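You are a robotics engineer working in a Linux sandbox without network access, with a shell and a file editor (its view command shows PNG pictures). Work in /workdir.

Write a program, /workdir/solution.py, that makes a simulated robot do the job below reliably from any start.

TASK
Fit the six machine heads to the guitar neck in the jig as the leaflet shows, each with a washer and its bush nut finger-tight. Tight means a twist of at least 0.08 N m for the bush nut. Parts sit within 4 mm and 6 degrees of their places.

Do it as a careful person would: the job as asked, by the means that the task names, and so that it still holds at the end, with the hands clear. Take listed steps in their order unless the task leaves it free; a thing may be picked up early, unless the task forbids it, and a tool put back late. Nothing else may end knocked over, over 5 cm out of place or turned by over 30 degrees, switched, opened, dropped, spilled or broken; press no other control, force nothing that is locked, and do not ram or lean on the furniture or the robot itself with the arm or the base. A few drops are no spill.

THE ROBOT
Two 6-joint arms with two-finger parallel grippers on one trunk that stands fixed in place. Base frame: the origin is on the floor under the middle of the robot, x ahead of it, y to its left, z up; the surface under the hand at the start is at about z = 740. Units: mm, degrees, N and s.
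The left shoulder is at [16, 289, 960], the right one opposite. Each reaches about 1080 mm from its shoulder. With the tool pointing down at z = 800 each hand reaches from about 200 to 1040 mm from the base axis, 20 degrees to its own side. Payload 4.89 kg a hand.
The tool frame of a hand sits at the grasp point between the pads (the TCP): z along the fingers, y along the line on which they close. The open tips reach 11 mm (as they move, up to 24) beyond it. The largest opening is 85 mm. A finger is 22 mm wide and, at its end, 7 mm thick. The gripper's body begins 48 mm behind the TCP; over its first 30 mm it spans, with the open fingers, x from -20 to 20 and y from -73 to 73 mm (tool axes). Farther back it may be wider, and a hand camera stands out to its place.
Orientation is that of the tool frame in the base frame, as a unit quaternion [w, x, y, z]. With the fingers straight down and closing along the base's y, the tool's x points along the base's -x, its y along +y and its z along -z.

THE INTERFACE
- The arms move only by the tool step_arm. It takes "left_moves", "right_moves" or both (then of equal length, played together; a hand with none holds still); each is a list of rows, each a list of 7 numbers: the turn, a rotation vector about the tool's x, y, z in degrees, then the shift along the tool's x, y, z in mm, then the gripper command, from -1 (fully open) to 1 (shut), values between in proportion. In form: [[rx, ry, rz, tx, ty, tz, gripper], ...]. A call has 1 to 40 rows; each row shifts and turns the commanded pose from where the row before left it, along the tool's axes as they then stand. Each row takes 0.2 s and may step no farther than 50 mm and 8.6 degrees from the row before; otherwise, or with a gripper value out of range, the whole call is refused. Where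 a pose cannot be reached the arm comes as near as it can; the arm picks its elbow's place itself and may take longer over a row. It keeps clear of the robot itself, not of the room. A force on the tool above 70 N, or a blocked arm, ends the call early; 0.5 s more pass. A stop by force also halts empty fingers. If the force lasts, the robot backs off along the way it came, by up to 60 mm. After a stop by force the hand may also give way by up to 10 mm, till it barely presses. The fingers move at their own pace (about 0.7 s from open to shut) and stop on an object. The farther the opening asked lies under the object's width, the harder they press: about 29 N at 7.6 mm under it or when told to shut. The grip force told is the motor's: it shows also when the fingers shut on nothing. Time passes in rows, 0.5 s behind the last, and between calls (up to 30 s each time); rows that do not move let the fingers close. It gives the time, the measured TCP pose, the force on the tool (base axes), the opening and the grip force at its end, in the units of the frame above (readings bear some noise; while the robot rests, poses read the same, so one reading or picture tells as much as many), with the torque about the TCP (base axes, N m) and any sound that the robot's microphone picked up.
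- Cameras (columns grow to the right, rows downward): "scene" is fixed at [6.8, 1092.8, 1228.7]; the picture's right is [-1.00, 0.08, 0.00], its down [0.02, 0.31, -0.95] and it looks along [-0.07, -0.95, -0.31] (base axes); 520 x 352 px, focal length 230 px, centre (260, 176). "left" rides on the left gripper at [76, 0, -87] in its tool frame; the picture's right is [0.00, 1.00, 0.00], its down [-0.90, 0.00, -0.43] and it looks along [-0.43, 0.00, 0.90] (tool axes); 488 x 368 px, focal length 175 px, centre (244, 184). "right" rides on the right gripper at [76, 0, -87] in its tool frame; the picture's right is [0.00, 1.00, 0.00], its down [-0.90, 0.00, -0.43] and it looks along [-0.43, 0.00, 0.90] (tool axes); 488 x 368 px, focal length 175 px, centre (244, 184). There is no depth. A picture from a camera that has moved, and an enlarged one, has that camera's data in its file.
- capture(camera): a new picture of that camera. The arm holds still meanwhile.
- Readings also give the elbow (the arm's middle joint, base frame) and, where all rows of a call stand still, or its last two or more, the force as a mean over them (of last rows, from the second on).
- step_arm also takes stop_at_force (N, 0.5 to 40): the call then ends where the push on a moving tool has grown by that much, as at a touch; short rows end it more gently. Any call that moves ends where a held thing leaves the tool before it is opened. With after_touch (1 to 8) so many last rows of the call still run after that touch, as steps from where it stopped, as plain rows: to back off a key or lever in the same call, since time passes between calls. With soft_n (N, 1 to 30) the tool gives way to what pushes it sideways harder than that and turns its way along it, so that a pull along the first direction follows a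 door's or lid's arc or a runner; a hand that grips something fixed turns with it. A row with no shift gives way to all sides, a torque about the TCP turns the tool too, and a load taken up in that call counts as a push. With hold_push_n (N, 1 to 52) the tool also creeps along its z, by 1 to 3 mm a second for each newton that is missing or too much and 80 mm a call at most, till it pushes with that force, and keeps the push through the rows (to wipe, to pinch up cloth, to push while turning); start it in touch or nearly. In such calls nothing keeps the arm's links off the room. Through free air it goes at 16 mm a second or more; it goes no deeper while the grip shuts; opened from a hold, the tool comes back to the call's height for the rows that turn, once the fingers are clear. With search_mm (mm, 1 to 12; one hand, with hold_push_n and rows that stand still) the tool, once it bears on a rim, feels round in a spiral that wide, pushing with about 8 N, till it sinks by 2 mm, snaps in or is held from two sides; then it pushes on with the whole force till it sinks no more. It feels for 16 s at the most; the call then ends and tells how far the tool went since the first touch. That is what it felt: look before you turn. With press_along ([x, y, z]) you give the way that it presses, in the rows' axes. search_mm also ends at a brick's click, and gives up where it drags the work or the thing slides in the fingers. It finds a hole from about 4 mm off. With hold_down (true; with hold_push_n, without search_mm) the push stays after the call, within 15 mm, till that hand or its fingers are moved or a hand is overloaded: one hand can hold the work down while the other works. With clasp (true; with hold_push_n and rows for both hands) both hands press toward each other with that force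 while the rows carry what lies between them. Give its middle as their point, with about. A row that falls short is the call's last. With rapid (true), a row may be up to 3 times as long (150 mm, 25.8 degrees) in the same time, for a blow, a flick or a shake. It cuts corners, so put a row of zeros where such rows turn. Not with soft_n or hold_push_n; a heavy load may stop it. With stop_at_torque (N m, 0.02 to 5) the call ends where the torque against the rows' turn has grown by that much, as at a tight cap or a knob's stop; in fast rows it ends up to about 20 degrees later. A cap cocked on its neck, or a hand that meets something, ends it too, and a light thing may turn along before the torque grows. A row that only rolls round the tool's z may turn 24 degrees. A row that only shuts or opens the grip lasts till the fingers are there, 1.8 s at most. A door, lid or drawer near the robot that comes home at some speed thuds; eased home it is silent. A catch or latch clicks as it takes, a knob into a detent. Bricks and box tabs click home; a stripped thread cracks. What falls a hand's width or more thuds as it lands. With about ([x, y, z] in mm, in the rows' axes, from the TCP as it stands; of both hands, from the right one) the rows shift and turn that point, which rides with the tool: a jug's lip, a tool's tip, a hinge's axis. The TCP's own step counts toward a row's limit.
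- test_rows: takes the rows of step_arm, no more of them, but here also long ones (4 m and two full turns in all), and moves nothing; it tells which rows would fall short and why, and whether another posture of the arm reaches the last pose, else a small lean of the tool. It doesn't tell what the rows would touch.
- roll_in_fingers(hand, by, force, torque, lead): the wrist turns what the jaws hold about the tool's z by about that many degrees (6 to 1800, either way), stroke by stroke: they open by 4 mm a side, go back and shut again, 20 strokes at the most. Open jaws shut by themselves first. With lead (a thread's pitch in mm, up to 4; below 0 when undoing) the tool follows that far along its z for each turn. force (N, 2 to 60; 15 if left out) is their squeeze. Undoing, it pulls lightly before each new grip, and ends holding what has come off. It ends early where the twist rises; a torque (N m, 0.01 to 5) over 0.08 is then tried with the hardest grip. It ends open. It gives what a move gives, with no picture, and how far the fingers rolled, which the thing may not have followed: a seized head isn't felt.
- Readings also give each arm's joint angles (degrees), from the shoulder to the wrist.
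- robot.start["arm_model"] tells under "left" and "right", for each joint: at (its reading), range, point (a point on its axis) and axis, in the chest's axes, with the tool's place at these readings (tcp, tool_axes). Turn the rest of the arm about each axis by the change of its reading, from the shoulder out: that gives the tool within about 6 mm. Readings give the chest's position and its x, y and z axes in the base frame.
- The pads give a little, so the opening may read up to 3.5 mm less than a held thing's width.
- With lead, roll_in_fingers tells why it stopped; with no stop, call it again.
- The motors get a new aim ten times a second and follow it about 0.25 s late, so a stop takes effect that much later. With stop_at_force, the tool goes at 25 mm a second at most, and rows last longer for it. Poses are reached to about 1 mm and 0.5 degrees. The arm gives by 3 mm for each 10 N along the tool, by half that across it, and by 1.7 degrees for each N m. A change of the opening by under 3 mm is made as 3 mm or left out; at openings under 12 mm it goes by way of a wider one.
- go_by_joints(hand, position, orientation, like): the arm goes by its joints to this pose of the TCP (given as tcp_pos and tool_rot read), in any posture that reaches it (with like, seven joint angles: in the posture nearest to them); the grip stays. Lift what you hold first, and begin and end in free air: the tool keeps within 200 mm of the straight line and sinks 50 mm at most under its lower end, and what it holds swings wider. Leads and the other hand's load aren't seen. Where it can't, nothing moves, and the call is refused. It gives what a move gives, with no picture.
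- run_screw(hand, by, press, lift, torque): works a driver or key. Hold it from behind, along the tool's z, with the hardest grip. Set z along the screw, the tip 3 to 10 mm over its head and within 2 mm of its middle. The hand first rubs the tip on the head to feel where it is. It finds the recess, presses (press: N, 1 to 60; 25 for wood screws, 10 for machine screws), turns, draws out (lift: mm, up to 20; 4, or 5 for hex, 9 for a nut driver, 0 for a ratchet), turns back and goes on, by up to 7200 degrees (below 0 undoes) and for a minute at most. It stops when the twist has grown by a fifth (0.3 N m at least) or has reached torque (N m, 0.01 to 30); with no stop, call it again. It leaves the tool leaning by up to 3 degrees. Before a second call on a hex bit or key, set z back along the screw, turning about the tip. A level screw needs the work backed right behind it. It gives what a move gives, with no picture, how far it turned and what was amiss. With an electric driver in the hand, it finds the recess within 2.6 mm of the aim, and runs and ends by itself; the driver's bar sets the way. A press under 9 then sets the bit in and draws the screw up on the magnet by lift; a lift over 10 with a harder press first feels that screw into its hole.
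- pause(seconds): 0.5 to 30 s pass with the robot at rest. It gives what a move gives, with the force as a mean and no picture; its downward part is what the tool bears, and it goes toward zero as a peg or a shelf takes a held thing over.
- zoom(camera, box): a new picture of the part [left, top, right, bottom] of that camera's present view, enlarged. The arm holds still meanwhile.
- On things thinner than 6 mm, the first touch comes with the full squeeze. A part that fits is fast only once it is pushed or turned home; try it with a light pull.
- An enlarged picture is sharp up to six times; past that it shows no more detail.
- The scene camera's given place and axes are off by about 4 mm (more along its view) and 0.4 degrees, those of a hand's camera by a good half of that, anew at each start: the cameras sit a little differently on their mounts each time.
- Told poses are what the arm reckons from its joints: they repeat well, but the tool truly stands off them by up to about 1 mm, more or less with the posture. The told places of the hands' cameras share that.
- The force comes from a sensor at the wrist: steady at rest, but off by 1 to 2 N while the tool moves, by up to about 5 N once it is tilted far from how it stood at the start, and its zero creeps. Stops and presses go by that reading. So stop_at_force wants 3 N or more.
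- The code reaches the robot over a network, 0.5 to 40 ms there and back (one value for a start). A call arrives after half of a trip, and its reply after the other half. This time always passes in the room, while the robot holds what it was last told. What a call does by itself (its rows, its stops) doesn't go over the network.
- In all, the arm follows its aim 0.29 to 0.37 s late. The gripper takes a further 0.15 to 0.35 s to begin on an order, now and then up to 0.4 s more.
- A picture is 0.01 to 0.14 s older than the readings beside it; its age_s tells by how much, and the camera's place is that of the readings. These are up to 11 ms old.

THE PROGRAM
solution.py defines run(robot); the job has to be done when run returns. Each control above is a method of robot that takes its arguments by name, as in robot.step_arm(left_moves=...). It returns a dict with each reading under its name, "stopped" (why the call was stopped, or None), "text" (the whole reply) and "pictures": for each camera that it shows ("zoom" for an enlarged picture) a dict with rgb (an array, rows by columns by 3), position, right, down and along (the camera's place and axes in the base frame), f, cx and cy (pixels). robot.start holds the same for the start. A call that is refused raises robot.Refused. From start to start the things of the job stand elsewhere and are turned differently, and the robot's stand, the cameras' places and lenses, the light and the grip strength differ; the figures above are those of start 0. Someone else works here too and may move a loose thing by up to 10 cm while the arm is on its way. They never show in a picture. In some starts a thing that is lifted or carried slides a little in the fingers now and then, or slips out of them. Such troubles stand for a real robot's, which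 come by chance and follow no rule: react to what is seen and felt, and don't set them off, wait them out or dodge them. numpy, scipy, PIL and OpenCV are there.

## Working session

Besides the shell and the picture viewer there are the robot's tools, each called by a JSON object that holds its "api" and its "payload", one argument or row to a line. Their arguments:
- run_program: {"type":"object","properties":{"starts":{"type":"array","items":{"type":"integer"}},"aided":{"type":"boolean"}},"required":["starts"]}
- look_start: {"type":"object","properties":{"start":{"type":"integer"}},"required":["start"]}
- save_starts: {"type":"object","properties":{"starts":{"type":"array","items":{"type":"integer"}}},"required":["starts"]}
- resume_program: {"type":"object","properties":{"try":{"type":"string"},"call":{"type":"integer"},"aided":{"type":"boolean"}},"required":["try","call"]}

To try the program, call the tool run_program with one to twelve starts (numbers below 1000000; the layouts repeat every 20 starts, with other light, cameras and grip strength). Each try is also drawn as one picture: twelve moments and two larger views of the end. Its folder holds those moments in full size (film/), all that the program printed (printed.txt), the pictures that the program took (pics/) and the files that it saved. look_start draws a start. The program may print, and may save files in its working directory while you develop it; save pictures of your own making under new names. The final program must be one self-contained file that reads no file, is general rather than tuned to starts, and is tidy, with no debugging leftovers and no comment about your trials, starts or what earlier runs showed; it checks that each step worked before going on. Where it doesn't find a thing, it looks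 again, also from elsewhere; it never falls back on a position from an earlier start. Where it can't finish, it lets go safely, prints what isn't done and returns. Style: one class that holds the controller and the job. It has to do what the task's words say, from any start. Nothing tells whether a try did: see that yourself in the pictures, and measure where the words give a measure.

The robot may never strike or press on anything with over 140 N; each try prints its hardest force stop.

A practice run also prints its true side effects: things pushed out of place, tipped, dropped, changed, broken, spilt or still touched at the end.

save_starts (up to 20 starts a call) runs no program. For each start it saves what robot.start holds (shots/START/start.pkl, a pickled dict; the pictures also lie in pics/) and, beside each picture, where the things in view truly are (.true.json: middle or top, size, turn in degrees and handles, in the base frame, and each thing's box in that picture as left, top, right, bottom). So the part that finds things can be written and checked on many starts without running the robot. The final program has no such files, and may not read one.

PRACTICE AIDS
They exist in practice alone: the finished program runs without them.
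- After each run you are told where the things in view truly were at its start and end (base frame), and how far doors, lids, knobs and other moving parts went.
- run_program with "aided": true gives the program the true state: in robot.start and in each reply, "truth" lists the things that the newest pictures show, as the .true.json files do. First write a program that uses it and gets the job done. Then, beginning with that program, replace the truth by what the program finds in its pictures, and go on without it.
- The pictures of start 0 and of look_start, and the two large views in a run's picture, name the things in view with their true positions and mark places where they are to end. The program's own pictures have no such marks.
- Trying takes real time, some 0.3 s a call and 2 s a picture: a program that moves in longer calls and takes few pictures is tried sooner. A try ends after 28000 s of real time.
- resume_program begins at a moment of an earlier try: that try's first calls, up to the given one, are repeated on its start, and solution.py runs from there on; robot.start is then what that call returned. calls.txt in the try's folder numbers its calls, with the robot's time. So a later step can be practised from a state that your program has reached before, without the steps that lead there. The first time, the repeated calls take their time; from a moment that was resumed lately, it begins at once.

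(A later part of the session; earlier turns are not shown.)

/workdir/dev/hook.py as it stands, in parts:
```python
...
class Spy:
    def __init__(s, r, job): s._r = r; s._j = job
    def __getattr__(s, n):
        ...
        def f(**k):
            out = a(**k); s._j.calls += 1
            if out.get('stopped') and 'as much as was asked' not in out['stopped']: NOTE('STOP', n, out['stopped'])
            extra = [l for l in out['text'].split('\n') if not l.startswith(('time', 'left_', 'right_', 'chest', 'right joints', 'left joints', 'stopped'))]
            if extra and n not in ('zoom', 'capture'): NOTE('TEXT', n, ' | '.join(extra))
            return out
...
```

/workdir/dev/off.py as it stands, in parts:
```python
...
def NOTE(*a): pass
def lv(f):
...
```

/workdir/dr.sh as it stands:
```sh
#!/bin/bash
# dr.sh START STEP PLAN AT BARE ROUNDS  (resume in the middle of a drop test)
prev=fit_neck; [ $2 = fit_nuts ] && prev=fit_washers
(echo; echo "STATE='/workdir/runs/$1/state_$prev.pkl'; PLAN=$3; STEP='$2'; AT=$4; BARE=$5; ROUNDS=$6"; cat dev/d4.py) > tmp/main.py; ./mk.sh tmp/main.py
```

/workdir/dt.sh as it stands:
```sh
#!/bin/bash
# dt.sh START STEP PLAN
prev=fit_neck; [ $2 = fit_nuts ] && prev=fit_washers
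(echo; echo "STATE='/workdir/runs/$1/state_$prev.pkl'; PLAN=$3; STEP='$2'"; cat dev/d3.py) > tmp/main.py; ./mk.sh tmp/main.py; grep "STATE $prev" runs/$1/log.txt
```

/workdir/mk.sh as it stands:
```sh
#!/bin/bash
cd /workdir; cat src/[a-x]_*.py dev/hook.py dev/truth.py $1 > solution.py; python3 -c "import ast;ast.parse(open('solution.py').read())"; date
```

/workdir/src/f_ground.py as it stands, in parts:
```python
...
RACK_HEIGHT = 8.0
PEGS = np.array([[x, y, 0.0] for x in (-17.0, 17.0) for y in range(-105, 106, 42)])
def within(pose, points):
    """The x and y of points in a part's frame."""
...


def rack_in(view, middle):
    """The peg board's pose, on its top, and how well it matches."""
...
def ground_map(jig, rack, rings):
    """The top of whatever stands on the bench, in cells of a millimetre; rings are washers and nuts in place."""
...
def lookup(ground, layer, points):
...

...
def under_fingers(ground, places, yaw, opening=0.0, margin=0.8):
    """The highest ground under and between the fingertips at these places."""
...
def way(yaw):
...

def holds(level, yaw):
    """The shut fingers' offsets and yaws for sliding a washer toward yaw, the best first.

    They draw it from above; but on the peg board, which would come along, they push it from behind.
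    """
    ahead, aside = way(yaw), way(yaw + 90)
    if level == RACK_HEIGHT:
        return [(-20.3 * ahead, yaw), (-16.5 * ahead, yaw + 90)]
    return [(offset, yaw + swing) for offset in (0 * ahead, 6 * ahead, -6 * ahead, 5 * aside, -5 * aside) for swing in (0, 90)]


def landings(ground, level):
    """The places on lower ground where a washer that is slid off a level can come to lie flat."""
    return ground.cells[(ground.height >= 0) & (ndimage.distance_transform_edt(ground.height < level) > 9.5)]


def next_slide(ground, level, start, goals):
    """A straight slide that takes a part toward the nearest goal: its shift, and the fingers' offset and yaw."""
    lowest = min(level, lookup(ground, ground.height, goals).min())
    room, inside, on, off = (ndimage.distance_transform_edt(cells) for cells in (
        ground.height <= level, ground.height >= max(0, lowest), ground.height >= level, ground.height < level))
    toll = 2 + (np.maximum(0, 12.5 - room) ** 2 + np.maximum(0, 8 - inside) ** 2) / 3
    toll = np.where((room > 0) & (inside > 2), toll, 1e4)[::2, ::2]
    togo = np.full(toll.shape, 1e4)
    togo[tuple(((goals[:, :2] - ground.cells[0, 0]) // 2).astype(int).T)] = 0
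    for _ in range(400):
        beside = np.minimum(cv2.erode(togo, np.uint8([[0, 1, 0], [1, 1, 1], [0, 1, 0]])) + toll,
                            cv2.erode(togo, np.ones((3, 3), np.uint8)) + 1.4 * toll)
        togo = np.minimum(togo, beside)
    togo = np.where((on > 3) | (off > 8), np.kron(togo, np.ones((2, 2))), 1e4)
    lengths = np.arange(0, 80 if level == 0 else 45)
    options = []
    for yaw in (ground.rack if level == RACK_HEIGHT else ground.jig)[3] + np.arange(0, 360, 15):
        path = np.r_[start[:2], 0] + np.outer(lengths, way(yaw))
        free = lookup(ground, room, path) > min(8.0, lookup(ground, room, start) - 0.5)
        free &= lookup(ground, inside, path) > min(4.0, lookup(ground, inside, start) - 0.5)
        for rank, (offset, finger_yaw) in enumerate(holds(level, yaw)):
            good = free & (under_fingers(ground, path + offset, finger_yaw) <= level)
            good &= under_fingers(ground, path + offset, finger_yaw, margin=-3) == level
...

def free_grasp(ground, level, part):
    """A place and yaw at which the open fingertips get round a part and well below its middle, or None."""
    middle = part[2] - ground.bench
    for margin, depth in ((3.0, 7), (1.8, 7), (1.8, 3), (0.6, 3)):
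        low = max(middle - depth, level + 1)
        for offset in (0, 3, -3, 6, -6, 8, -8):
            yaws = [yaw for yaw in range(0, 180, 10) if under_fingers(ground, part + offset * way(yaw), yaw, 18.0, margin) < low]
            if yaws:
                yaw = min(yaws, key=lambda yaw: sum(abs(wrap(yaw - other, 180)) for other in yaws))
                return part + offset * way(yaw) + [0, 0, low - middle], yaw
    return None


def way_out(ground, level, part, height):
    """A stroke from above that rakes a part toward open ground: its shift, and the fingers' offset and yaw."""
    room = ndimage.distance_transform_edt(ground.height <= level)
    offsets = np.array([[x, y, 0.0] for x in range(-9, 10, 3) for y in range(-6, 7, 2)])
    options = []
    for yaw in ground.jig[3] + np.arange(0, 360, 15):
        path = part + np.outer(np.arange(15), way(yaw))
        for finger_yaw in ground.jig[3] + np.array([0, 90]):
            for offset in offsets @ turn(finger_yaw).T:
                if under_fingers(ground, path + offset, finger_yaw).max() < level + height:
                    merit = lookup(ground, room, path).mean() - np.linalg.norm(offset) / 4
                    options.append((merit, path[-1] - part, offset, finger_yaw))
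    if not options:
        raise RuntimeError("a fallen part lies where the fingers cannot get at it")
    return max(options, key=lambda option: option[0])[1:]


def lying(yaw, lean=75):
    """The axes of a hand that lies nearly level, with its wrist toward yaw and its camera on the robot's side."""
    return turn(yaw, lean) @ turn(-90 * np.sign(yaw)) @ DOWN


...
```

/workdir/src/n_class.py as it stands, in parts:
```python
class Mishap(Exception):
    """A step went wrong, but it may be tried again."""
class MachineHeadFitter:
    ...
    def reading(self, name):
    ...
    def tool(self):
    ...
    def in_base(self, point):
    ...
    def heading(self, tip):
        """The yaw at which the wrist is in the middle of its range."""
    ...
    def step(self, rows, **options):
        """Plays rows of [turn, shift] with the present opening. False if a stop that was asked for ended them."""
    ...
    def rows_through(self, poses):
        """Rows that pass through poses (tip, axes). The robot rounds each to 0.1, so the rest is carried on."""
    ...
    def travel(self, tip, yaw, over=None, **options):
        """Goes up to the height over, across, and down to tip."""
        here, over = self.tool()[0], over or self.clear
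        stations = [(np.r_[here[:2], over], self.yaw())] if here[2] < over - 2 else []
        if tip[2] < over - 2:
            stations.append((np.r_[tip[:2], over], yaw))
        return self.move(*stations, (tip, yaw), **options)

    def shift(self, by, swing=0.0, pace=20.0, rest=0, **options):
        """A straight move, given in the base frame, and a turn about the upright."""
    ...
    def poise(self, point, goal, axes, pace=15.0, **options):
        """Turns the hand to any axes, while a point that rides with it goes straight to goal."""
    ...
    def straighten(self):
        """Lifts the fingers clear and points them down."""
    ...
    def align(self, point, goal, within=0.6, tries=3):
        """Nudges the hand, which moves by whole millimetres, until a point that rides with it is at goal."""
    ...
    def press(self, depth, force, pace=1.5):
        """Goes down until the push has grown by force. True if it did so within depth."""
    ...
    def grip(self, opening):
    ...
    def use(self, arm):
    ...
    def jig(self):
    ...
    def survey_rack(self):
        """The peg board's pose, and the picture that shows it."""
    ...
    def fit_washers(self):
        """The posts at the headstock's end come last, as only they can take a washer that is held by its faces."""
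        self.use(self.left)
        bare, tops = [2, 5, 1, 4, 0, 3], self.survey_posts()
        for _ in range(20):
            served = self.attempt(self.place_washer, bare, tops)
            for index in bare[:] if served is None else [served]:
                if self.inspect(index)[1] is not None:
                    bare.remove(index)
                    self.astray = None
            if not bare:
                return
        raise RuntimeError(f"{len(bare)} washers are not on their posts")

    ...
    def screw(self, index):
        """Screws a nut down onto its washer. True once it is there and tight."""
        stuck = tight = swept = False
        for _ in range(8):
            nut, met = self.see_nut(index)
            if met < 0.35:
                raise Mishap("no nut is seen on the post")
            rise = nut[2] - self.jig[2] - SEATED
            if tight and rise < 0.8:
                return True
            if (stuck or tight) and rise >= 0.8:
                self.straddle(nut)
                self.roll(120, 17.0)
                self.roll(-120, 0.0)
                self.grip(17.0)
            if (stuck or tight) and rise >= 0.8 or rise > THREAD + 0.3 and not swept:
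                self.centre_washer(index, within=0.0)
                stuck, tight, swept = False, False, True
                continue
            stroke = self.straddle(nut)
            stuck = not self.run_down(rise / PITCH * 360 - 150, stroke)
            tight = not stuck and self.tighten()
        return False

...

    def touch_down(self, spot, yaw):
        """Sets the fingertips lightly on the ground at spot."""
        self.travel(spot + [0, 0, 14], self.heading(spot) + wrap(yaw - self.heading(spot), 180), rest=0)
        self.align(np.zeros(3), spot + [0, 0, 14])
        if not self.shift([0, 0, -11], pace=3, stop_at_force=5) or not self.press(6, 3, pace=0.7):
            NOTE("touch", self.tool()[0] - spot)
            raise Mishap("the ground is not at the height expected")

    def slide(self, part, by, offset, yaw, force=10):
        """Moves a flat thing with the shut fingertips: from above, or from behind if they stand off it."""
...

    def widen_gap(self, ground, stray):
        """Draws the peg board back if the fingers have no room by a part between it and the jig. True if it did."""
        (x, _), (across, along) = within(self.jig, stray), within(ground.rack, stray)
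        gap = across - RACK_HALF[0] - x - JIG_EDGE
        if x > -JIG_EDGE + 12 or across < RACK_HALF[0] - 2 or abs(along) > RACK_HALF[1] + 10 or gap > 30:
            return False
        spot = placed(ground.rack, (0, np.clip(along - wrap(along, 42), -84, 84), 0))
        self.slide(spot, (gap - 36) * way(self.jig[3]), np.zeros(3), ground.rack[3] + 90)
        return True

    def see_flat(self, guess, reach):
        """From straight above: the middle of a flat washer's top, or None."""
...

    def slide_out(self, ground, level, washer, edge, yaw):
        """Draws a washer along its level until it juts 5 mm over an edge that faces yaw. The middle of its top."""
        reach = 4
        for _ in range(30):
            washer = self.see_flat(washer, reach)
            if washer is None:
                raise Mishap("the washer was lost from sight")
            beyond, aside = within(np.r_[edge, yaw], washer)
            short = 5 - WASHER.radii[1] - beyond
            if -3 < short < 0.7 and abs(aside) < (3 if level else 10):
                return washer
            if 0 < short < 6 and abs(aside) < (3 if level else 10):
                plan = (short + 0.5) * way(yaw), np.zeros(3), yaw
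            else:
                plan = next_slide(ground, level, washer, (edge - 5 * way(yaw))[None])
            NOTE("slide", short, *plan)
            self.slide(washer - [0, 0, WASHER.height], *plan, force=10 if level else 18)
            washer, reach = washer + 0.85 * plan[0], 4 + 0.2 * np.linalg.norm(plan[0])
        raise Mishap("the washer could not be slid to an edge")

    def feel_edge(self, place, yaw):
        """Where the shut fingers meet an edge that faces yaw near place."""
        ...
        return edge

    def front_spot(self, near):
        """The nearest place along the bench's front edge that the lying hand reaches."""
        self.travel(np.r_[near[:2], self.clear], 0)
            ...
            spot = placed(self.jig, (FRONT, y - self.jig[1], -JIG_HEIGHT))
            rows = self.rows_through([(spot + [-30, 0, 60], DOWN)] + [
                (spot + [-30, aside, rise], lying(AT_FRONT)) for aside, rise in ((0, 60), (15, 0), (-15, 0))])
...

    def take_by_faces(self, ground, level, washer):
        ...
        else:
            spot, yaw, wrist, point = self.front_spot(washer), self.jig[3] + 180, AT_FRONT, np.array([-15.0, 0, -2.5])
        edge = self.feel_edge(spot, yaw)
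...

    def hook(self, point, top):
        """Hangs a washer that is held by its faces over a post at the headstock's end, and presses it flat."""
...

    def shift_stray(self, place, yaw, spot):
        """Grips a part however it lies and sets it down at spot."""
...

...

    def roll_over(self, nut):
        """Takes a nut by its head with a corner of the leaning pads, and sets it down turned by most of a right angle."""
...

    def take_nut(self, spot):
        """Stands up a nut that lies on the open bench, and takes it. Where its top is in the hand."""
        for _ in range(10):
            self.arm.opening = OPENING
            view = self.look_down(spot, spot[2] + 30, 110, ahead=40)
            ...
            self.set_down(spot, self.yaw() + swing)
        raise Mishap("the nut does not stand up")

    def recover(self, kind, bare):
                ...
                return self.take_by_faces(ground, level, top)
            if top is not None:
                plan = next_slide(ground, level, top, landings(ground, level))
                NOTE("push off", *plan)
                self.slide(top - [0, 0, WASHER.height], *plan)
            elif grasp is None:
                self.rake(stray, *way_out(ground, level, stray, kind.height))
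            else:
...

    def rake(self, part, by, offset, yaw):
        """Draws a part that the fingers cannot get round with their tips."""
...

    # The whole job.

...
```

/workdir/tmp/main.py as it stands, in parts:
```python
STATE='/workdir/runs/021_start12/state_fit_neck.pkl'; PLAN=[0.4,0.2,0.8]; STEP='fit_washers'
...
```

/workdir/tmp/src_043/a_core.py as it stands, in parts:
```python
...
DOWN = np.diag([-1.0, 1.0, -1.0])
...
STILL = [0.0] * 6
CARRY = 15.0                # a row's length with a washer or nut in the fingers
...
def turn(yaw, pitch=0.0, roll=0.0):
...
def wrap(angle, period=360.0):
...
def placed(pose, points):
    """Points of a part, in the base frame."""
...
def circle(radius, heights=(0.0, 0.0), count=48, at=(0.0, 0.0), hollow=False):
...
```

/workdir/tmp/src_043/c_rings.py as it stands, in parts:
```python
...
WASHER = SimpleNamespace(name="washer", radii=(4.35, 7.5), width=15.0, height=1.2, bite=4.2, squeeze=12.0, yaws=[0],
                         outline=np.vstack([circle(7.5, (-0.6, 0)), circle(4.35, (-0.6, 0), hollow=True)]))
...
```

```bash
cd /workdir; grep -vE "\] (nut|inspect|survey|sighted|close|MISHAP place_washer the held) " runs/050_start12/log.txt | sed 's/np.float64//g' | cut -c1-200 | head -90
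```

```text
[222.8 #131] posts [array([-0.3 ,  0.15]), array([-0.25,  0.  ]), array([-0.3 ,  0.05]), array([-0.2, -0.1]), array([-0.15, -0.1 ]), array([-0.15, -0.05])] [0.76 0.95 0.94 0.95 0.92 0.91]
[225.3 #133] rack [-130.1   -14.14   -4.     -7.65   -0.      0.  ] 0.68
[236.5 #140] DROP washer [-80.97 -84.66  52.  ]
[252.1 #155] rack [-129.84  -14.05   -4.     -7.64   -0.      0.  ] 0.7
[291.0 #187] rack [-130.04  -14.32   -4.     -7.67   -0.      0.  ] 0.69
[301.7 #194] DROP washer [-113.45  -67.3    51.77]
[317.4 #209] rack [-129.86  -14.3    -4.     -7.66   -0.      0.  ] 0.7
[333.2 #221] STRAY washer [-133.05  -67.14   -2.75] 8.0
[335.9 #223] flat [-132.65  -66.94   -2.8 ] [0.4 0.2 0. ] 0.99
[335.9 #223] push off [-2.77 -1.14  0.  ] [18.77  7.74 -0.  ] 202.42
[351.2 #234] rack [-131.56  -14.28   -4.     -8.18   -0.      0.  ] 0.72
[367.3 #246] STRAY washer [-135.11  -67.42   -3.  ] 8.0
[369.8 #248] flat [-135.31  -67.52   -2.8 ] [-0.2 -0.1  0. ] 0.99
[369.8 #248] push off [-1.85 -2.36  0.  ] [10.18 12.98 -0.  ] 321.9
[386.9 #260] rack [-131.29  -14.45   -4.     -8.19   -0.      0.  ] 0.73
[403.1 #272] STRAY washer [-135.68  -67.69   -2.75] 8.0
[405.7 #274] flat [-135.68  -67.59   -2.8 ] [0.  0.1 0. ] 0.99
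[405.7 #274] push off [ 5.1  11.96  0.  ] [ -7.97 -18.67  -0.  ] 66.89
[432.1 #291] rack [-127.9    -4.64   -4.     -7.5    -0.      0.  ] 0.7
[447.4 #303] STRAY washer [-130.6  -54.9   -2.5] 8.0
[450.0 #305] flat [-130.3  -55.2   -2.8] [ 0.3 -0.3  0. ] 0.99
[450.0 #305] push off [3.81 9.24 0.  ] [ -7.74 -18.77  -0.  ] 67.58
[477.0 #323] rack [-124.78    6.36   -4.     -7.09   -0.     -0.  ] 0.72
[492.8 #335] STRAY washer [-126.85  -43.29   -2.75] 8.0
[495.4 #337] flat [-127.15  -43.29   -2.8 ] [-0.3  0.   0. ] 0.99
[495.4 #337] push off [2.62 6.49 0.  ] [ -7.61 -18.82  -0.  ] 67.99
[529.5 #362] rack [-122.81   12.37   -4.     -7.16   -0.     -0.  ] 0.71
[544.9 #374] STRAY washer [-125.68  -37.42   -2.25] 8.0
[547.4 #376] flat [-125.68  -37.22   -2.8 ] [0.  0.2 0. ] 0.99
[547.4 #376] push off [3.01 7.41 0.  ] [ -7.63 -18.81  -0.  ] 67.92
[568.5 #389] rack [-122.22   12.53   -4.     -7.     -0.     -0.  ] 0.71
[583.8 #401] STRAY washer [-125.1   -37.44   -2.25] 8.0
[586.2 #403] flat [-125.    -37.34   -2.8 ] [0.1 0.1 0. ] 0.99
[586.2 #403] push off [2.24 5.57 0.  ] [ -7.58 -18.83  -0.  ] 68.08
[618.9 #427] rack [-124.53   19.98   -4.     -9.45   -0.     -0.  ] 0.75
[634.2 #439] STRAY washer [-128.64  -28.39   -3.  ] 8.0
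[636.7 #441] flat [-128.84  -28.59   -2.8 ] [-0.2 -0.2  0. ] 0.99
[636.7 #441] push off [4.13 9.11 0.  ] [ -8.38 -18.49  -0.  ] 65.62
[669.1 #464] rack [-120.99   32.05   -4.    -10.     -0.     -0.  ] 0.73
[684.9 #476] STRAY washer [-126.14   73.83   -3.  ] 8.0
[687.6 #478] flat [-126.14   73.83   -2.8 ] [0. 0. 0.] 0.99
[687.6 #478] push off [-26.89  -2.39   0.  ] [20.22  1.8  -0.  ] 185.07
[717.6 #503] rack [-120.99   31.7    -4.    -10.     -0.     -0.  ] 0.73
[733.0 #515] STRAY washer [-126.98   26.35   -2.75] 8.0
[735.6 #517] flat [-127.28   26.35   -2.8 ] [-0.3  0.   0. ] 0.99
[735.6 #517] push off [-0.89  9.96  0.  ] [  1.8  -20.22  -0.  ] 95.08
[749.9 #527] MISHAP place_washer the fallen washer could not be taken up [-126.29   18.14    5.81] 0.0
[767.3 #542] rack [-121.49   31.89   -4.    -10.12   -0.     -0.  ] 0.72
[782.9 #554] STRAY washer [-106.84  129.49   -2.75] 8.0
[785.5 #556] flat [-106.64  129.19   -2.8 ] [ 0.2 -0.3  0. ] 0.99
[785.5 #556] push off [-4.23 -9.06  0.  ] [ 8.59 18.39 -0.  ] 244.96
[807.8 #572] rack [-123.03   28.25   -4.     -9.75   -0.     -0.  ] 0.74
[824.3 #584] STRAY washer [-128.3    70.08   -3.  ] 8.0
[826.7 #586] flat [-128.3    70.18   -2.8 ] [0.  0.1 0. ] 0.99
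[826.7 #586] push off [-26.62   4.53   0.  ] [20.01 -3.41 -0.  ] 170.33
[848.7 #603] rack [-122.37   27.76   -4.     -9.88   -0.     -0.  ] 0.75
[863.7 #615] STRAY washer [-129.23   22.73   -2.5 ] 8.0
[866.4 #617] flat [-129.13   22.73   -2.8 ] [0.1 0.  0. ] 0.99
[866.4 #617] push off [-0.45  4.98  0.  ] [  1.84 -20.22  -0.  ] 95.19
[886.6 #630] rack [-124.68   32.18   -4.    -10.09   -0.     -0.  ] 0.74
[902.1 #642] STRAY washer [-130.93   27.61   -2.75] 8.0
[904.6 #644] flat [-130.73   27.61   -2.8 ] [0.2 0.  0. ] 0.99
[904.6 #644] push off [-0.61  6.97  0.  ] [  1.77 -20.22  -0.  ] 94.99
[924.5 #657] rack [-126.04   33.51   -4.    -10.34   -0.     -0.  ] 0.72
[940.1 #669] STRAY washer [-132.27   29.04   -2.5 ] 8.0
[942.8 #671] flat [-132.27   29.14   -2.8 ] [0.  0.1 0. ] 0.99
[942.8 #671] push off [-0.58  6.98  0.  ] [  1.68 -20.23  -0.  ] 94.74
[960.8 #682] rack [-125.8    33.66   -4.    -10.37   -0.     -0.  ] 0.71
[976.6 #694] STRAY washer [-132.27   28.85   -2.5 ] 8.0
[979.3 #696] flat [-132.37   28.95   -2.8 ] [-0.1  0.1  0. ] 0.99
[979.3 #696] push off [-0.41  4.98  0.  ] [  1.67 -20.23  -0.  ] 94.71
[1000.3 #711] rack [-126.05   33.68   -4.    -10.35   -0.     -0.  ] 0.72
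[1016.2 #723] STRAY washer [-132.35   29.03   -2.5 ] 8.0
[1018.7 #725] flat [-132.35   29.03   -2.8 ] [0. 0. 0.] 0.99
[1018.7 #725] push off [-0.49  5.98  0.  ] [  1.67 -20.23  -0.  ] 94.73
[1035.8 #736] rack [-125.82   33.63   -4.    -10.36   -0.     -0.  ] 0.72
[1051.7 #748] STRAY washer [-130.86  -12.89   -2.5 ] 8.0
[1054.1 #750] flat [-130.56  -13.09   -2.8 ] [ 0.3 -0.2  0. ] 0.99
[1054.1 #750] push off [34.44 -6.25 -0.  ] [-19.97   3.62   0.  ] -10.28
[1075.2 #766] rack [-124.79   31.62   -4.     -9.93   -0.     -0.  ] 0.74
[1090.8 #778] STRAY washer [-131.16   27.32   -2.75] 8.0
[1093.5 #780] flat [-131.16   27.32   -2.8 ] [0. 0. 0.] 0.99
[1093.5 #780] push off [-0.63  6.97  0.  ] [  1.82 -20.22  -0.  ] 95.15
[1111.0 #791] rack [-124.97   31.87   -4.    -10.05   -0.     -0.  ] 0.74
[1126.6 #803] STRAY washer [-131.24   27.48   -3.  ] 8.0
[1129.3 #805] flat [-131.24   27.48   -2.8 ] [0. 0. 0.] 0.99
[1129.3 #805] push off [30.53 -5.37 -0.  ] [-19.99   3.51   0.  ] -9.97
[1148.1 #820] MISHAP place_washer the fallen washer could not be taken up [-118.95   25.32    6.1 ] 0.0
[1164.4 #835] rack [-124.84   31.75   -4.    -10.02   -0.     -0.  ] 0.74
[1180.2 #847] STRAY washer [-131.25   27.21   -2.5 ] 8.0
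```

```bash
cd /workdir && for d in runs/0{19,20,21}_start*; do n=$(grep -c "left the tool" $d/log.txt); [ $n -gt 0 ] && { echo "== $d"; grep -B2 -A1 "STOP.*left the tool" $d/log.txt | cut -c1-210; }; done 2>/dev/null | head -80
```

```text
== runs/021_start11
[260.7 #155] held [-0.83 -0.22 -0.  ] 0.6 14.7
[272.4 #166] inspect 1 [-0.52  0.15] 0.97
[281.0 #173] STOP step_arm stopped in row 3 (left hand): the held thing left the tool; the commanded pose is now the measured one
[282.1 #173] MISHAP place_washer stopped in row 3 (left hand): the held thing left the tool; the commanded pose is now the measured one [-112.53  -39.29   51.2 ] 11.7
== runs/021_start13
[135.1 #77] in hand [ 0.1   0.31  0.   -0.76 -0.    0.  ] 1.0
[143.2 #85] check [-0.34  0.14  0.  ] -0.12 1.0 [ 0.35  0.2  38.  ]
[154.8 #90] STOP step_arm stopped in row 5 (right hand): the held thing left the tool; the commanded pose is now the measured one
[156.4 #90] MISHAP seat_head stopped in row 5 (right hand): the held thing left the tool; the commanded pose is now the measured one [-178.91 -308.1    63.5 ] 0.0
== runs/021_start14
[272.3 #167] held [-0.67 -0.07  0.  ] 0.64 14.8
[283.6 #177] inspect 2 [0.08 0.07] 0.97
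[291.5 #183] STOP step_arm stopped in row 8 (left hand): the held thing left the tool; the commanded pose is now the measured one
[293.4 #183] MISHAP place_washer stopped in row 8 (left hand): the held thing left the tool; the commanded pose is now the measured one [-26.24  42.75  38.4 ] 11.5
== runs/021_start8
[156.0 #82] in hand [ 0.37  0.27  0.   -0.84 -0.    0.  ] 1.0
[161.5 #87] check [-0.61 -0.15  0.  ] -0.44 1.0 [ 0.15 -0.1  38.  ]
[169.1 #92] STOP step_arm stopped in row 7 (right hand): the held thing left the tool; the commanded pose is now the measured one
[171.0 #92] MISHAP seat_head stopped in row 7 (right hand): the held thing left the tool; the commanded pose is now the measured one [ -94.95 -377.38   63.7 ] 0.0
--
[634.8 #354] held [-0.23  0.22 -0.  ] 0.88 10.8
[639.4 #357] nut 2 34.8 0.81
[705.9 #382] STOP step_arm stopped in row 4 (left hand): the held thing left the tool; the commanded pose is now the measured one
[708.6 #382] MISHAP screw stopped in row 4 (left hand): the held thing left the tool; the commanded pose is now the measured one [ 25.75 -42.46  30.82] 8.8
```

```bash
cd /workdir && python3 - <<'EOF'
p='src/f_ground.py'; s=open(p).read()
a=s.index('def holds'); b=s.index('def landings')
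s=s[:a]+'''def holds(ground, level):
    """The offsets and yaws at which the shut fingertips can bear on a small part."""
    square = (ground.rack if level == RACK_HEIGHT else ground.jig)[3]
    return [(turn(yaw) @ [x, y, 0], yaw) for yaw in (square, square + 90) for x in range(-9, 10, 3) for y in range(-6, 7, 2)]


'''+s[b:]
a=s.index('    lengths = np.arange(0, 80'); b=s.index('def free_grasp')
s=s[:a]+'''    lengths, options = np.arange(80 if level == 0 else 45), []
    for yaw in (ground.rack if level == RACK_HEIGHT else ground.jig)[3] + np.arange(0, 360, 15):
        path = start + np.outer(lengths, way(yaw))
        free = lookup(ground, room, path) > min(8.0, lookup(ground, room, start) - 0.5)
        free &= lookup(ground, inside, path) > min(4.0, lookup(ground, inside, start) - 0.5)
        path = path[np.logical_and.accumulate(free)]
        for offset, finger_yaw in holds(ground, level) if len(path) > 4 else []:
            good = np.all([under_fingers(ground, path + offset, finger_yaw, 0, margin) == level for margin in (1.3, -3)], axis=0)
            costs = np.where(np.logical_and.accumulate(good), lookup(ground, togo, path) + 0.2 * lengths[:len(path)], np.inf)
            end = 4 + costs[4:].argmin()
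            options.append((costs[end] + np.linalg.norm(offset), path[end] - start, offset, finger_yaw))
    return best_stroke([option for option in options if option[0] < 1e4])


def best_stroke(options):
    if not options:
        raise RuntimeError("a fallen part lies where the fingers cannot get at it")
    return min(options, key=lambda option: option[0])[1:]


'''+s[b:]
a=s.index('def way_out'); b=s.index('def lying')
s=s[:a]+'''def way_out(ground, level, part, height):
    """A stroke that rakes a part of that height toward open ground: its shift, and the fingers' offset and yaw."""
    room = ndimage.distance_transform_edt(ground.height <= level)
    paths = [part + np.outer(np.arange(15), way(ground.jig[3] + yaw)) for yaw in range(0, 360, 15)]
    return best_stroke([(np.linalg.norm(offset) / 4 - lookup(ground, room, path).mean(), path[-1] - part, offset, yaw)
                        for path in paths for offset, yaw in holds(ground, level)
                        if under_fingers(ground, path + offset, yaw).max() < level + height])


'''+s[b:]
open(p,'w').write(s)

p='src/n_class.py'; s=open(p).read()
a=s.index('    def touch_down'); b=s.index('    def widen_gap')
s=s[:a]+'''    def lower(self, place, yaw, opening, depth):
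        """Lowers the fingertips toward place, and up to depth beyond it. True if they touched something."""
        self.arm.opening = opening
        self.travel(place + [0, 0, 14], self.heading(place) + wrap(yaw - self.heading(place), 180), rest=0)
        self.align(np.zeros(3), place + [0, 0, 14])
        return self.press(14 + depth, 4)

    def drag(self, top, by, offset, yaw, force, slack=4):
        """Presses the shut fingertips on a thing's top and draws it along."""
        if not self.lower(top + offset, yaw, 0.0, slack) or self.tool()[0][2] > top[2] + slack:
            NOTE("touch", self.tool()[0] - top - offset)
            raise Mishap("the fingers did not land at the height expected")
        self.step([STILL], hold_push_n=force)
        self.shift(by, pace=5, hold_push_n=force)
        self.shift([0, 0, 8], pace=4)

'''+s[b:]
s=s.replace("self.slide(spot, (gap - 36) * way(self.jig[3]), np.zeros(3), ground.rack[3] + 90)","self.drag(spot, (gap - 38) * way(self.jig[3]), np.zeros(3), ground.rack[3] + 90, 10)")
a=s.index('    def slide_out'); b=s.index('    def feel_edge')
s=s[:a]+'''    def slide(self, level, washer, by, offset, yaw):
        """Draws a flat washer along. The middle of its top, or None if it is no longer seen on that level."""
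        NOTE("slide", by, offset, yaw)
        self.drag(washer, by, offset, yaw, 10 if level else 18)
        return self.see_flat(washer + 0.85 * by, 4 + 0.2 * np.linalg.norm(by))

    def slide_out(self, ground, level, washer, edge, yaw):
        """Draws a washer along its level until it juts 5 mm over an edge that faces yaw. The middle of its top."""
        for _ in range(20):
            beyond, aside = within(np.r_[edge, yaw], washer)
            short = 5 - WASHER.radii[1] - beyond
            if not (-3 < short < 6 and abs(aside) < (3 if level else 10)):
                washer = self.slide(level, washer, *next_slide(ground, level, washer, (edge - 5 * way(yaw))[None]))
            elif short > 0.7:
                washer = self.slide(level, washer, (short + 0.5) * way(yaw), np.zeros(3), yaw)
            else:
                return washer
            if washer is None:
                break
        raise Mishap("the washer could not be slid to an edge")

    def slide_off(self, ground, level, washer):
        """Draws a washer over the edge of its level."""
        for _ in range(5):
            washer = self.slide(level, washer, *next_slide(ground, level, washer, landings(ground, level)))
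            if washer is None or lookup(ground, ground.floor, washer) < level:
                return

    def clear_board(self, ground, washer):
        """One hand holds the loose peg board down by its far end, while the other draws a washer off it."""
        holder, other = (self.right, self.left) if within(ground.rack, washer)[1] > 0 else (self.left, self.right)
        self.use(holder)
        if not self.lower(placed(ground.rack, (0, 113 * holder.side, 0)), ground.rack[3] - 90 * holder.side, 0.0, 4):
            raise Mishap("the peg board was not felt")
        self.step([STILL] * 5, hold_push_n=30, hold_down=True)
        self.arm = other
        try:
            self.slide_off(ground, RACK_HEIGHT, washer)
        finally:
            self.use(holder)
            self.straighten()
            self.use(self.left)

'''+s[b:]
a=s.index('    def shift_stray'); b=s.index('    def roll_over')
s=s[:a]+'''    def shift_stray(self, place, yaw, spot, swing=0.0):
        """Grips a part however it lies, and sets it down at spot, turned by swing."""
        if self.lower(place, yaw, 18.0, 0):
            self.shift([0, 0, 1])
        NOTE("stray reached", self.tool()[0] - place)
        if self.grip(0.0) < 0.5:
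            raise Mishap("the fingers closed on nothing")
        NOTE("stray gripped", self.reading("gripper_width"))
        self.shift([0, 0, 12], pace=4)
        self.travel(spot + [0, 0, 14], self.yaw() + swing, pace=CARRY, rest=0)
        self.press(18, 3)
        self.grip(self.reading("gripper_width") + 6)
        self.astray = spot

'''+s[b:]
a=s.index('''                continue
            self.arm.opening = 20.0
            yaw = nut[3]'''); b=s.index('        raise Mishap("the nut does not stand up")')
s=s[:a]+'''            else:
                self.shift_stray(nut[:3] + [0, 0, 1], nut[3], spot, swing)
'''+s[b:]
a=s.index('            if top is not None:\n                plan = next_slide'); b=s.index('            elif grasp is None:')
s=s[:a]+'''            if top is not None and level == RACK_HEIGHT:
                self.clear_board(ground, top)
            elif top is not None:
                self.slide_off(ground, level, top)
'''+s[b:]
s=s.replace("self.rake(stray, *way_out(ground, level, stray, kind.height))","self.drag(stray, *way_out(ground, level, stray, max(kind.height, 4)), 4, slack=9)")
a=s.index('    def rake'); b=s.index('    # The whole job')
s=s[:a]+s[b:]
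s=s.replace('''        for _ in range(10):
            found = self.find_stray''','''        for _ in range(7):
            found = self.find_stray''')
s=s.replace('''        for _ in range(20):
            served''','''        for _ in range(13):
            served''').replace('''        for _ in range(20):
            started''','''        for _ in range(13):
            started''')
open(p,'w').write(s)

p='dev/hook.py'; s=open(p).read()
s=s.replace("            out = a(**k); s._j.calls += 1\n","            out = a(**k); s._j.calls += 1; s.n = getattr(s, '_n', 0) + 1; s._n = s.n\n            if s._n > globals().get('LIMIT', 1500): raise SystemExit('call limit')\n")
s=s.replace("s._r = r; s._j = job","s._r = r; s._j = job; s._n = 0")
open(p,'w').write(s)
for f in ('dt.sh','dr.sh'):
    s=open(f).read(); s=s.replace("echo \"STATE=","echo \"LIMIT=${LIMIT:-350}; STATE="); open(f,'w').write(s)
EOF
cat > tmp/t12.py <<'EOF'
exec(open('/workdir/dev/off.py').read())
import time
v=lv(sorted(glob.glob('runs/050_start12/v1*survey_rack.pkl'))[0]); j=v.jig
rack,score=rack_in(v,placed(j,(-135,-10,-4))); g=ground_map(j,rack,placed(rack,PEGS[2:]))
im=cv2.applyColorMap((g.height.clip(-5,55)*4+20).astype(np.uint8),cv2.COLORMAP_VIRIDIS); im=cv2.resize(im,None,fx=2,fy=2,interpolation=0)
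P=lambda p: tuple(int(a) for a in ((p[:2]-g.cells[0,0])*2+1)[::-1])
rng=np.random.default_rng(1)
for L,n in ((0,4),(8,14),(12,8),(36.8,5)):
    room=ndimage.distance_transform_edt(g.height<=L)
    ok=(g.height==L)&(room>6)&(np.abs(g.cells[...,1]-j[1])<110)&(g.cells[...,0]-j[0]>-160)&(g.cells[...,0]-j[0]<(40 if L else 100))&(ndimage.distance_transform_edt(g.height>=L)>2)
    goals=landings(g,L) if L in (8,12) else placed(j,[(-190,60,0) if L==0 else (0,70,0)])
    for p in g.cells[ok][rng.choice(ok.sum(),n)]:
        p=np.r_[p,g.bench+L]; cv2.circle(im,P(p),15,(0,0,255),1); t=time.time()
        for k in range(12):
            if np.linalg.norm(goals[:,:2]-p[:2],axis=1).min()<3.5: break
            try: o=next_slide(g,L,p,goals)
            except RuntimeError: k=-1; cv2.circle(im,P(p),5,(255,0,255),-1); break
            cv2.arrowedLine(im,P(p),P(p+o[0]),(0,128,255),1,tipLength=0.1); p=p+o[0]
        print(L,k,round(time.time()-t,1),end=' | ',flush=True)
cv2.imwrite('tmp/s.png',im[:720,200:1200])
EOF
python3 tmp/t12.py
```

```text
0 5 8.4 | 0 6 7.6 | 0 7 9.6 | 0 6 8.2 | 8 1 0.7 | 8 1 0.9 | 8 1 0.9 | 8 1 0.6 | 8 2 1.5 | 8 1 0.9 | 8 1 0.9 | 8 2 1.5 | 8 1 0.9 | 8 1 0.8 | 8 1 0.8 | 8 2 1.6 | 8 2 1.5 | 8 1 0.9 | 12 1 1.1 | 12 1 1.1 | 12 2 1.8 | 12 11 11.9 | 12 2 2.0 | 12 1 1.0 | 12 2 2.0 | 12 2 1.6 | 36.8 4 3.8 | 36.8 4 3.6 | 36.8 4 3.7 | 36.8 3 3.0 | 36.8 5 4.5 | 
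```

View /workdir/tmp/s.png

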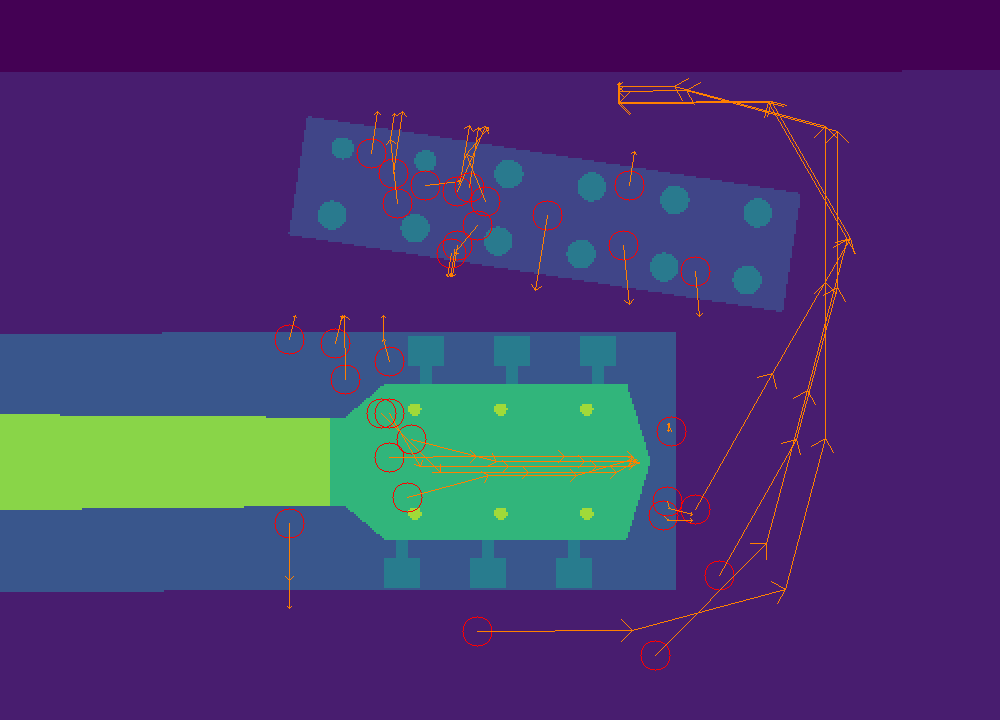

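```bash
cd /workdir && python3 - <<'EOF'
p='src/f_ground.py'; s=open(p).read()
s=s.replace("np.maximum(0, 8 - inside) ** 2","np.maximum(0, 14 - inside) ** 2").replace("min(4.0, lookup(ground, inside, start) - 0.5)","min(10.0, lookup(ground, inside, start) - 0.5)")
s=s.replace('''    return ground.cells[(ground.height >= 0) & (ndimage.distance_transform_edt(ground.height < level) > 9.5)]''',
'''    return ground.cells[(ndimage.distance_transform_edt(ground.height >= 0) > 14)
                        & (ndimage.distance_transform_edt(ground.height < level) > 9.5)]''')
open(p,'w').write(s)
p='src/n_class.py'; s=open(p).read()
a=s.index('            if not (-3 < short < 6'); b=s.index('            if washer is None:\n                break')
s=s[:a]+'''            if short > 20 or abs(aside) > (4 if level else 10):
                washer = self.slide(level, washer, *next_slide(ground, level, washer, (edge - 16 * way(yaw))[None]))
            elif short > 0.7:
                by = (short - 2 if short > 6 else short + 0.5) * way(yaw) - (aside if level else 0) * way(yaw + 90)
                washer = self.slide(level, washer, by, np.zeros(3), yaw)
            else:
                return washer
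'''+s[b:]
s=s.replace('''    def front_spot(self, near):
        """The nearest place along the bench's front edge that the lying hand reaches."""''','''    def front_spot(self, ground, near):
        """The nearest free place along the bench's front edge that the lying hand reaches."""''')
s=s.replace('''            rows = self.rows_through([(spot + [-30, 0, 60]''','''            if under_fingers(ground, spot + [16, 0, 0], 0, margin=8) > 0:
                continue
            rows = self.rows_through([(spot + [-30, 0, 60]''')
s=s.replace("self.front_spot(washer)","self.front_spot(ground, washer)")
open(p,'w').write(s)
EOF
grep -n "" runs/021_start11/calls.txt | sed -n 170,176p; ./dr.sh 021_start11 fit_washers "[]" "np.array([-112,-39,0.])" "[2,5,4,3,0]" 2; grep -E "inspect|STATE" runs/021_start11/log.txt | head
```

```text
170:170 278.3 s step_arm
171:171 279.8 s step_arm
172:172 281.0 s step_arm
173:173 282.1 s step_arm
174:174 282.1 s capture
175:175 283.2 s step_arm
176:176 284.2 s step_arm
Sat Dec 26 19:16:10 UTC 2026
[61.4 #31] STATE set_up
[185.9 #107] STATE fit_heads
[221.8 #127] STATE fit_neck
[250.1 #148] inspect 0 [0.75 0.15] 0.98
[272.4 #166] inspect 1 [-0.52  0.15] 0.97
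[305.2 #194] inspect 2 [-0.22  0.23] 0.97
[325.9 #211] inspect 3 [0.98 0.67] 0.98
[346.5 #227] inspect 4 [ 0.38 -0.3 ] 0.98
```

```bash
cd /workdir && ./dr.sh 021_start11 fit_washers "[]" "np.array([-112,-39,0.])" "[2,5,4,3]" 2
```

```text
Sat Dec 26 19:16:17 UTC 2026
```

{"api": "resume_program", "payload": {
  "try": "021_start11",
  "call": 173
}}

```text
start 11: the program ran to its end; ended at 321 s after 24 calls; force stops 1, the hardest at 90 N; side effects: mh pegs is still touched; picture: runs/051_start11/film.png
truly, at the start (base frame, mm): guitar neck middle [793.0, 51.0, 779.0], turned -85.0 degrees; machine head middle [469.0, -17.0, 759.0], turned 11.0 degrees; washer middle [518.0, 292.0, 757.0], turned -98.0 degrees; machine head middle [505.0, -93.0, 759.0], turned -139.0 degrees; washer middle [512.0, 251.0, 757.0], turned -98.0 degrees; machine head middle [477.0, -311.0, 759.0], turned 177.0 degrees; washer middle [506.0, 209.0, 757.0], turned -98.0 degrees; machine head middle [534.0, -12.0, 759.0], turned -70.0 degrees; washer middle [500.0, 168.0, 757.0], turned -98.0 degrees; machine head middle [532.0, -302.0, 759.0], turned 89.0 degrees; washer middle [494.0, 126.0, 757.0], turned -98.0 degrees; machine head middle [555.0, -203.0, 759.0], turned -143.0 degrees; washer middle [488.0, 84.0, 757.0], turned -98.0 degrees; bush nut middle [552.0, 288.0, 753.0], turned -98.0 degrees; bush nut middle [546.0, 246.0, 753.0], turned -98.0 degrees; bush nut middle [540.0, 204.0, 753.0], turned -98.0 degrees
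truly, at the end (base frame, mm): guitar neck middle [647.0, -30.0, 777.0], turned -90.0 degrees; machine head middle [686.0, 248.0, 771.0], turned -90.0 degrees; washer middle [523.0, 294.0, 755.0], turned -89.0 degrees; machine head middle [686.0, 162.0, 771.0], turned -91.0 degrees; washer middle [512.0, 251.0, 756.0], turned -98.0 degrees; machine head middle [608.0, 208.0, 771.0], turned 90.0 degrees; washer middle [506.0, 209.0, 756.0], turned -98.0 degrees; machine head middle [686.0, 205.0, 771.0], turned -91.0 degrees; washer middle [527.0, 180.0, 748.0], turned -74.0 degrees; machine head middle [608.0, 165.0, 771.0], turned 90.0 degrees; washer middle [672.0, 207.0, 778.0], turned -106.0 degrees; machine head middle [608.0, 251.0, 771.0], turned 90.0 degrees; washer middle [673.0, 250.0, 778.0], turned -98.0 degrees; bush nut middle [552.0, 287.0, 753.0], turned -98.0 degrees; bush nut middle [546.0, 246.0, 753.0], turned -98.0 degrees; bush nut middle [540.0, 205.0, 753.0], turned -98.0 degrees
=0)
    ~~~~~~~~~~~^^^^^^^^^^^^^^^^^^^^^^^^^^^^^^^^^^^^^^^^^^^^^^^^^^^^^^^^^^^^^^^^^^^^^^^^^^^^^^^^^^^^^^^^
  File "solution.py", line 661, in travel
    return self.move(*stations, (tip, yaw), **options)
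           ~~~~~~~~~^^^^^^^^^^^^^^^^^^^^^^^^^^^^^^^^^^
  File "solution.py", line 653, in move
    return self.step(self.rows_through(poses) + [STILL] * rest, **options)
           ~~~~~~~~~^^^^^^^^^^^^^^^^^^^^^^^^^^^^^^^^^^^^^^^^^^^^^^^^^^^^^^
  File "solution.py", line 625, in step
    raise Mishap(stopped)
<run_path>.Mishap: stopped in row 23 (right hand): the force on the tool passed its limit at 90 N (the readings are from after the stop) (hand on the other arm); the commanded pose is now the measured one

During handling of the above exception, another exception occurred:

Traceback (most recent call last):
  File "solution.py", line 1708, in run
    served = j.attempt(j.place_washer, bare, j.survey_posts())
  File "solution.py", line 732, in attempt
    return action(*arguments)
  File "solution.py", line 1161, in place_washer
    point = self.recover(WASHER, bare)
  File "solution.py", line 1577, in recover
    self.clear_board(ground, top)
    ~~~~~~~~~~~~~~~~^^^^^^^^^^^^^
  File "solution.py", line 1409, in clear_board
    self.use(holder)
    ~~~~~~~~^^^^^^^^
  File "solution.py", line 746, in use
    self.park()
    ~~~~~~~~~^^
  File "solution.py", line 742, in park
    self.travel(np.array([430.0, 520.0 * self.arm.side, 990.0]), 0, BENCH + 120, rest=0)
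    ~~~~~~~~~~~^^^^^^^^^^^^^^^^^^^^^^^^^^^^^^^^^^^^^^^^^^^^^^^^^^^^^^^^^^^^^^^^^^^^^^^^^
  File "solution.py", line 661, in travel
    return self.move(*stations, (tip, yaw), **options)
           ~~~~~~~~~^^^^^^^^^^^^^^^^^^^^^^^^^^^^^^^^^^
  File "solution.py", line 653, in move
    return self.step(self.rows_through(poses) + [STILL] * rest, **options)
           ~~~~~~~~~^^^^^^^^^^^^^^^^^^^^^^^^^^^^^^^^^^^^^^^^^^^^^^^^^^^^^^
  File "solution.py", line 622, in step
    self.reply = self.robot.step_arm(**{self.arm.name + "_moves": moves}, **options)
                 ~~~~~~~~~~~~~~~~~~~^^^^^^^^^^^^^^^^^^^^^^^^^^^^^^^^^^^^^^^^^^^^^^^^
  File "solution.py", line 1622, in f
    out = a(**k); s._j.calls += 1; s.n = getattr(s, '_n', 0) + 1; s._n = s.n
Refused: row 1 steps farther than a row can; nothing moved
```

```bash
cd /workdir && cut -c1-220 runs/051_start11/log.txt | tail -12; ls runs/051_start11/film; tail -8 runs/051_start11/calls.txt
```

```text
[284.5 #129] posts [array([-0.25,  0.35]), array([-0.2 , -0.15]), array([-0.2 , -0.05]), array([0.3 , 0.25]), array([0.45, 0.25]), array([0.45, 0.  ])] [0.76 0.74 0.89 0.95 0.95 0.86]
[287.0 #131] rack [-127.04  -20.4    -4.     -8.16   -0.      0.  ] 0.76
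[293.9 #137] sighted [(0.97, array([-120.6,  -26.9,   -2.5])), (0.53, array([-39.7,  -5.4,   4.8])), (0.51, array([-39.3, -50.4,   3.5])), (0.48, array([-39.1,  38.3,   3. ]))]
[302.4 #143] close [(0.98, array([-120.5,  -26.9,   -3. ])), (0.49, array([-112.8,  -43.5,    1.5]))]
[302.4 #143] STRAY washer [-120.52  -26.93   -3.  ] 8.0
[304.9 #145] flat [-120.32  -26.93   -2.8 ] [0.2 0.  0. ] 0.99
[314.1 #149] slide [32.67 -4.68  0.  ] [-2.97  0.43  0.  ] -8.16
[314.1 #150] STOP step_arm stopped in row 23 (right hand): the force on the tool passed its limit at 90 N (the readings are from after the stop) (hand on the other arm); the commanded pose is now the measured one
[314.1 #150] TEXT step_arm stops so far: 1, the hardest at 90 N
00_0s.png
01_23s.png
02_43s.png
03_68s.png
04_90s.png
05_109s.png
06_133s.png
07_161s.png
08_194s.png
09_245s.png
10_287s.png
11_321s.png
189 302.4 s zoom
190 304.9 s step_arm
191 304.9 s zoom
192 308.7 s step_arm
193 309.5 s step_arm
194 312.4 s step_arm
195 314.1 s step_arm
196 320.9 s step_arm
```

View /workdir/runs/051_start11/film.png

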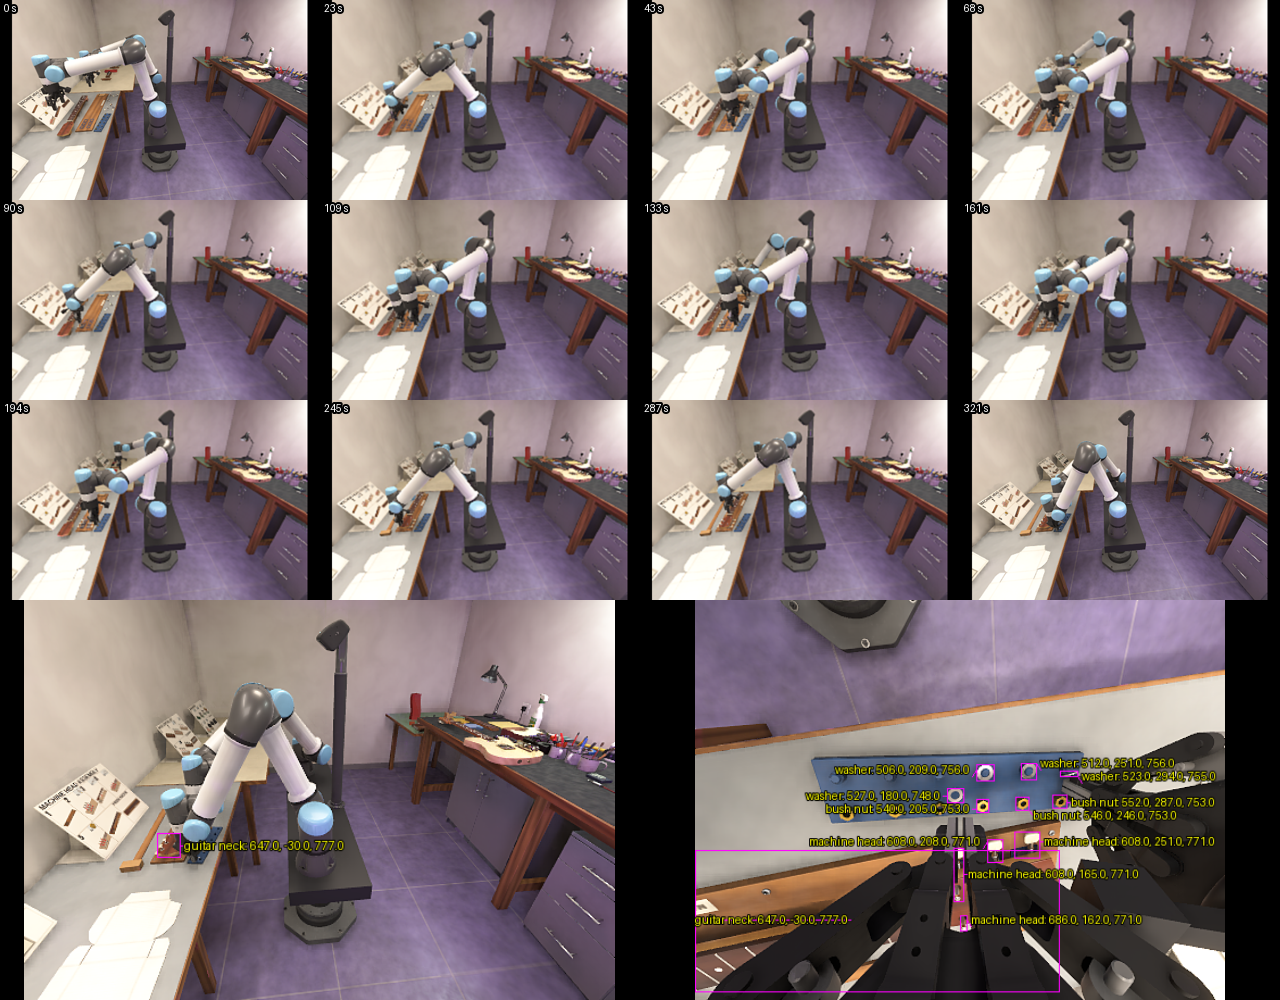

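```bash
cd /workdir && python3 - <<'EOF'
p='src/n_class.py'; s=open(p).read()
a=s.index('        self.use(holder)\n        if not self.lower'); b=s.index('        self.arm = other')
s=s[:a]+'''        self.use(holder)
        spot, outward = placed(ground.rack, (0, 118 * holder.side, 0)), ground.rack[3] + 90 * holder.side
        corner, axes = np.array([11.0, 0, 0]), turn(outward, 32) @ turn(180) @ DOWN
        self.arm.opening = 0.0
        self.travel(spot + [0, 0, 60], outward + 180, rest=0)
        self.poise(corner, spot + [0, 0, 30], axes)
        self.align(corner, spot + [0, 0, 30])
        if not self.press(35, 4):
            raise Mishap("the peg board was not felt")
        self.step([STILL] * 5, hold_push_n=25, hold_down=True, press_along=list(-axes[2]))
        NOTE("holding", self.in_base(corner) - spot, self.reading("ft_force"))
'''+s[b:]
s=s.replace('''        here, over = self.tool()[0], over or self.clear
''','''        if self.tool()[1][2, 2] > -0.995:
            self.straighten()
        here, over = self.tool()[0], over or self.clear
''')
s=s.replace('''            self.use(holder)
            self.straighten()
            self.use(self.left)''','''            self.use(holder)
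            self.straighten()
            self.use(self.left)''')
open(p,'w').write(s)
EOF
./dr.sh 021_start11 fit_washers "[]" "np.array([-112,-39,0.])" "[2,5,4,3]" 2
```

```text
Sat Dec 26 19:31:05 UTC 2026
```

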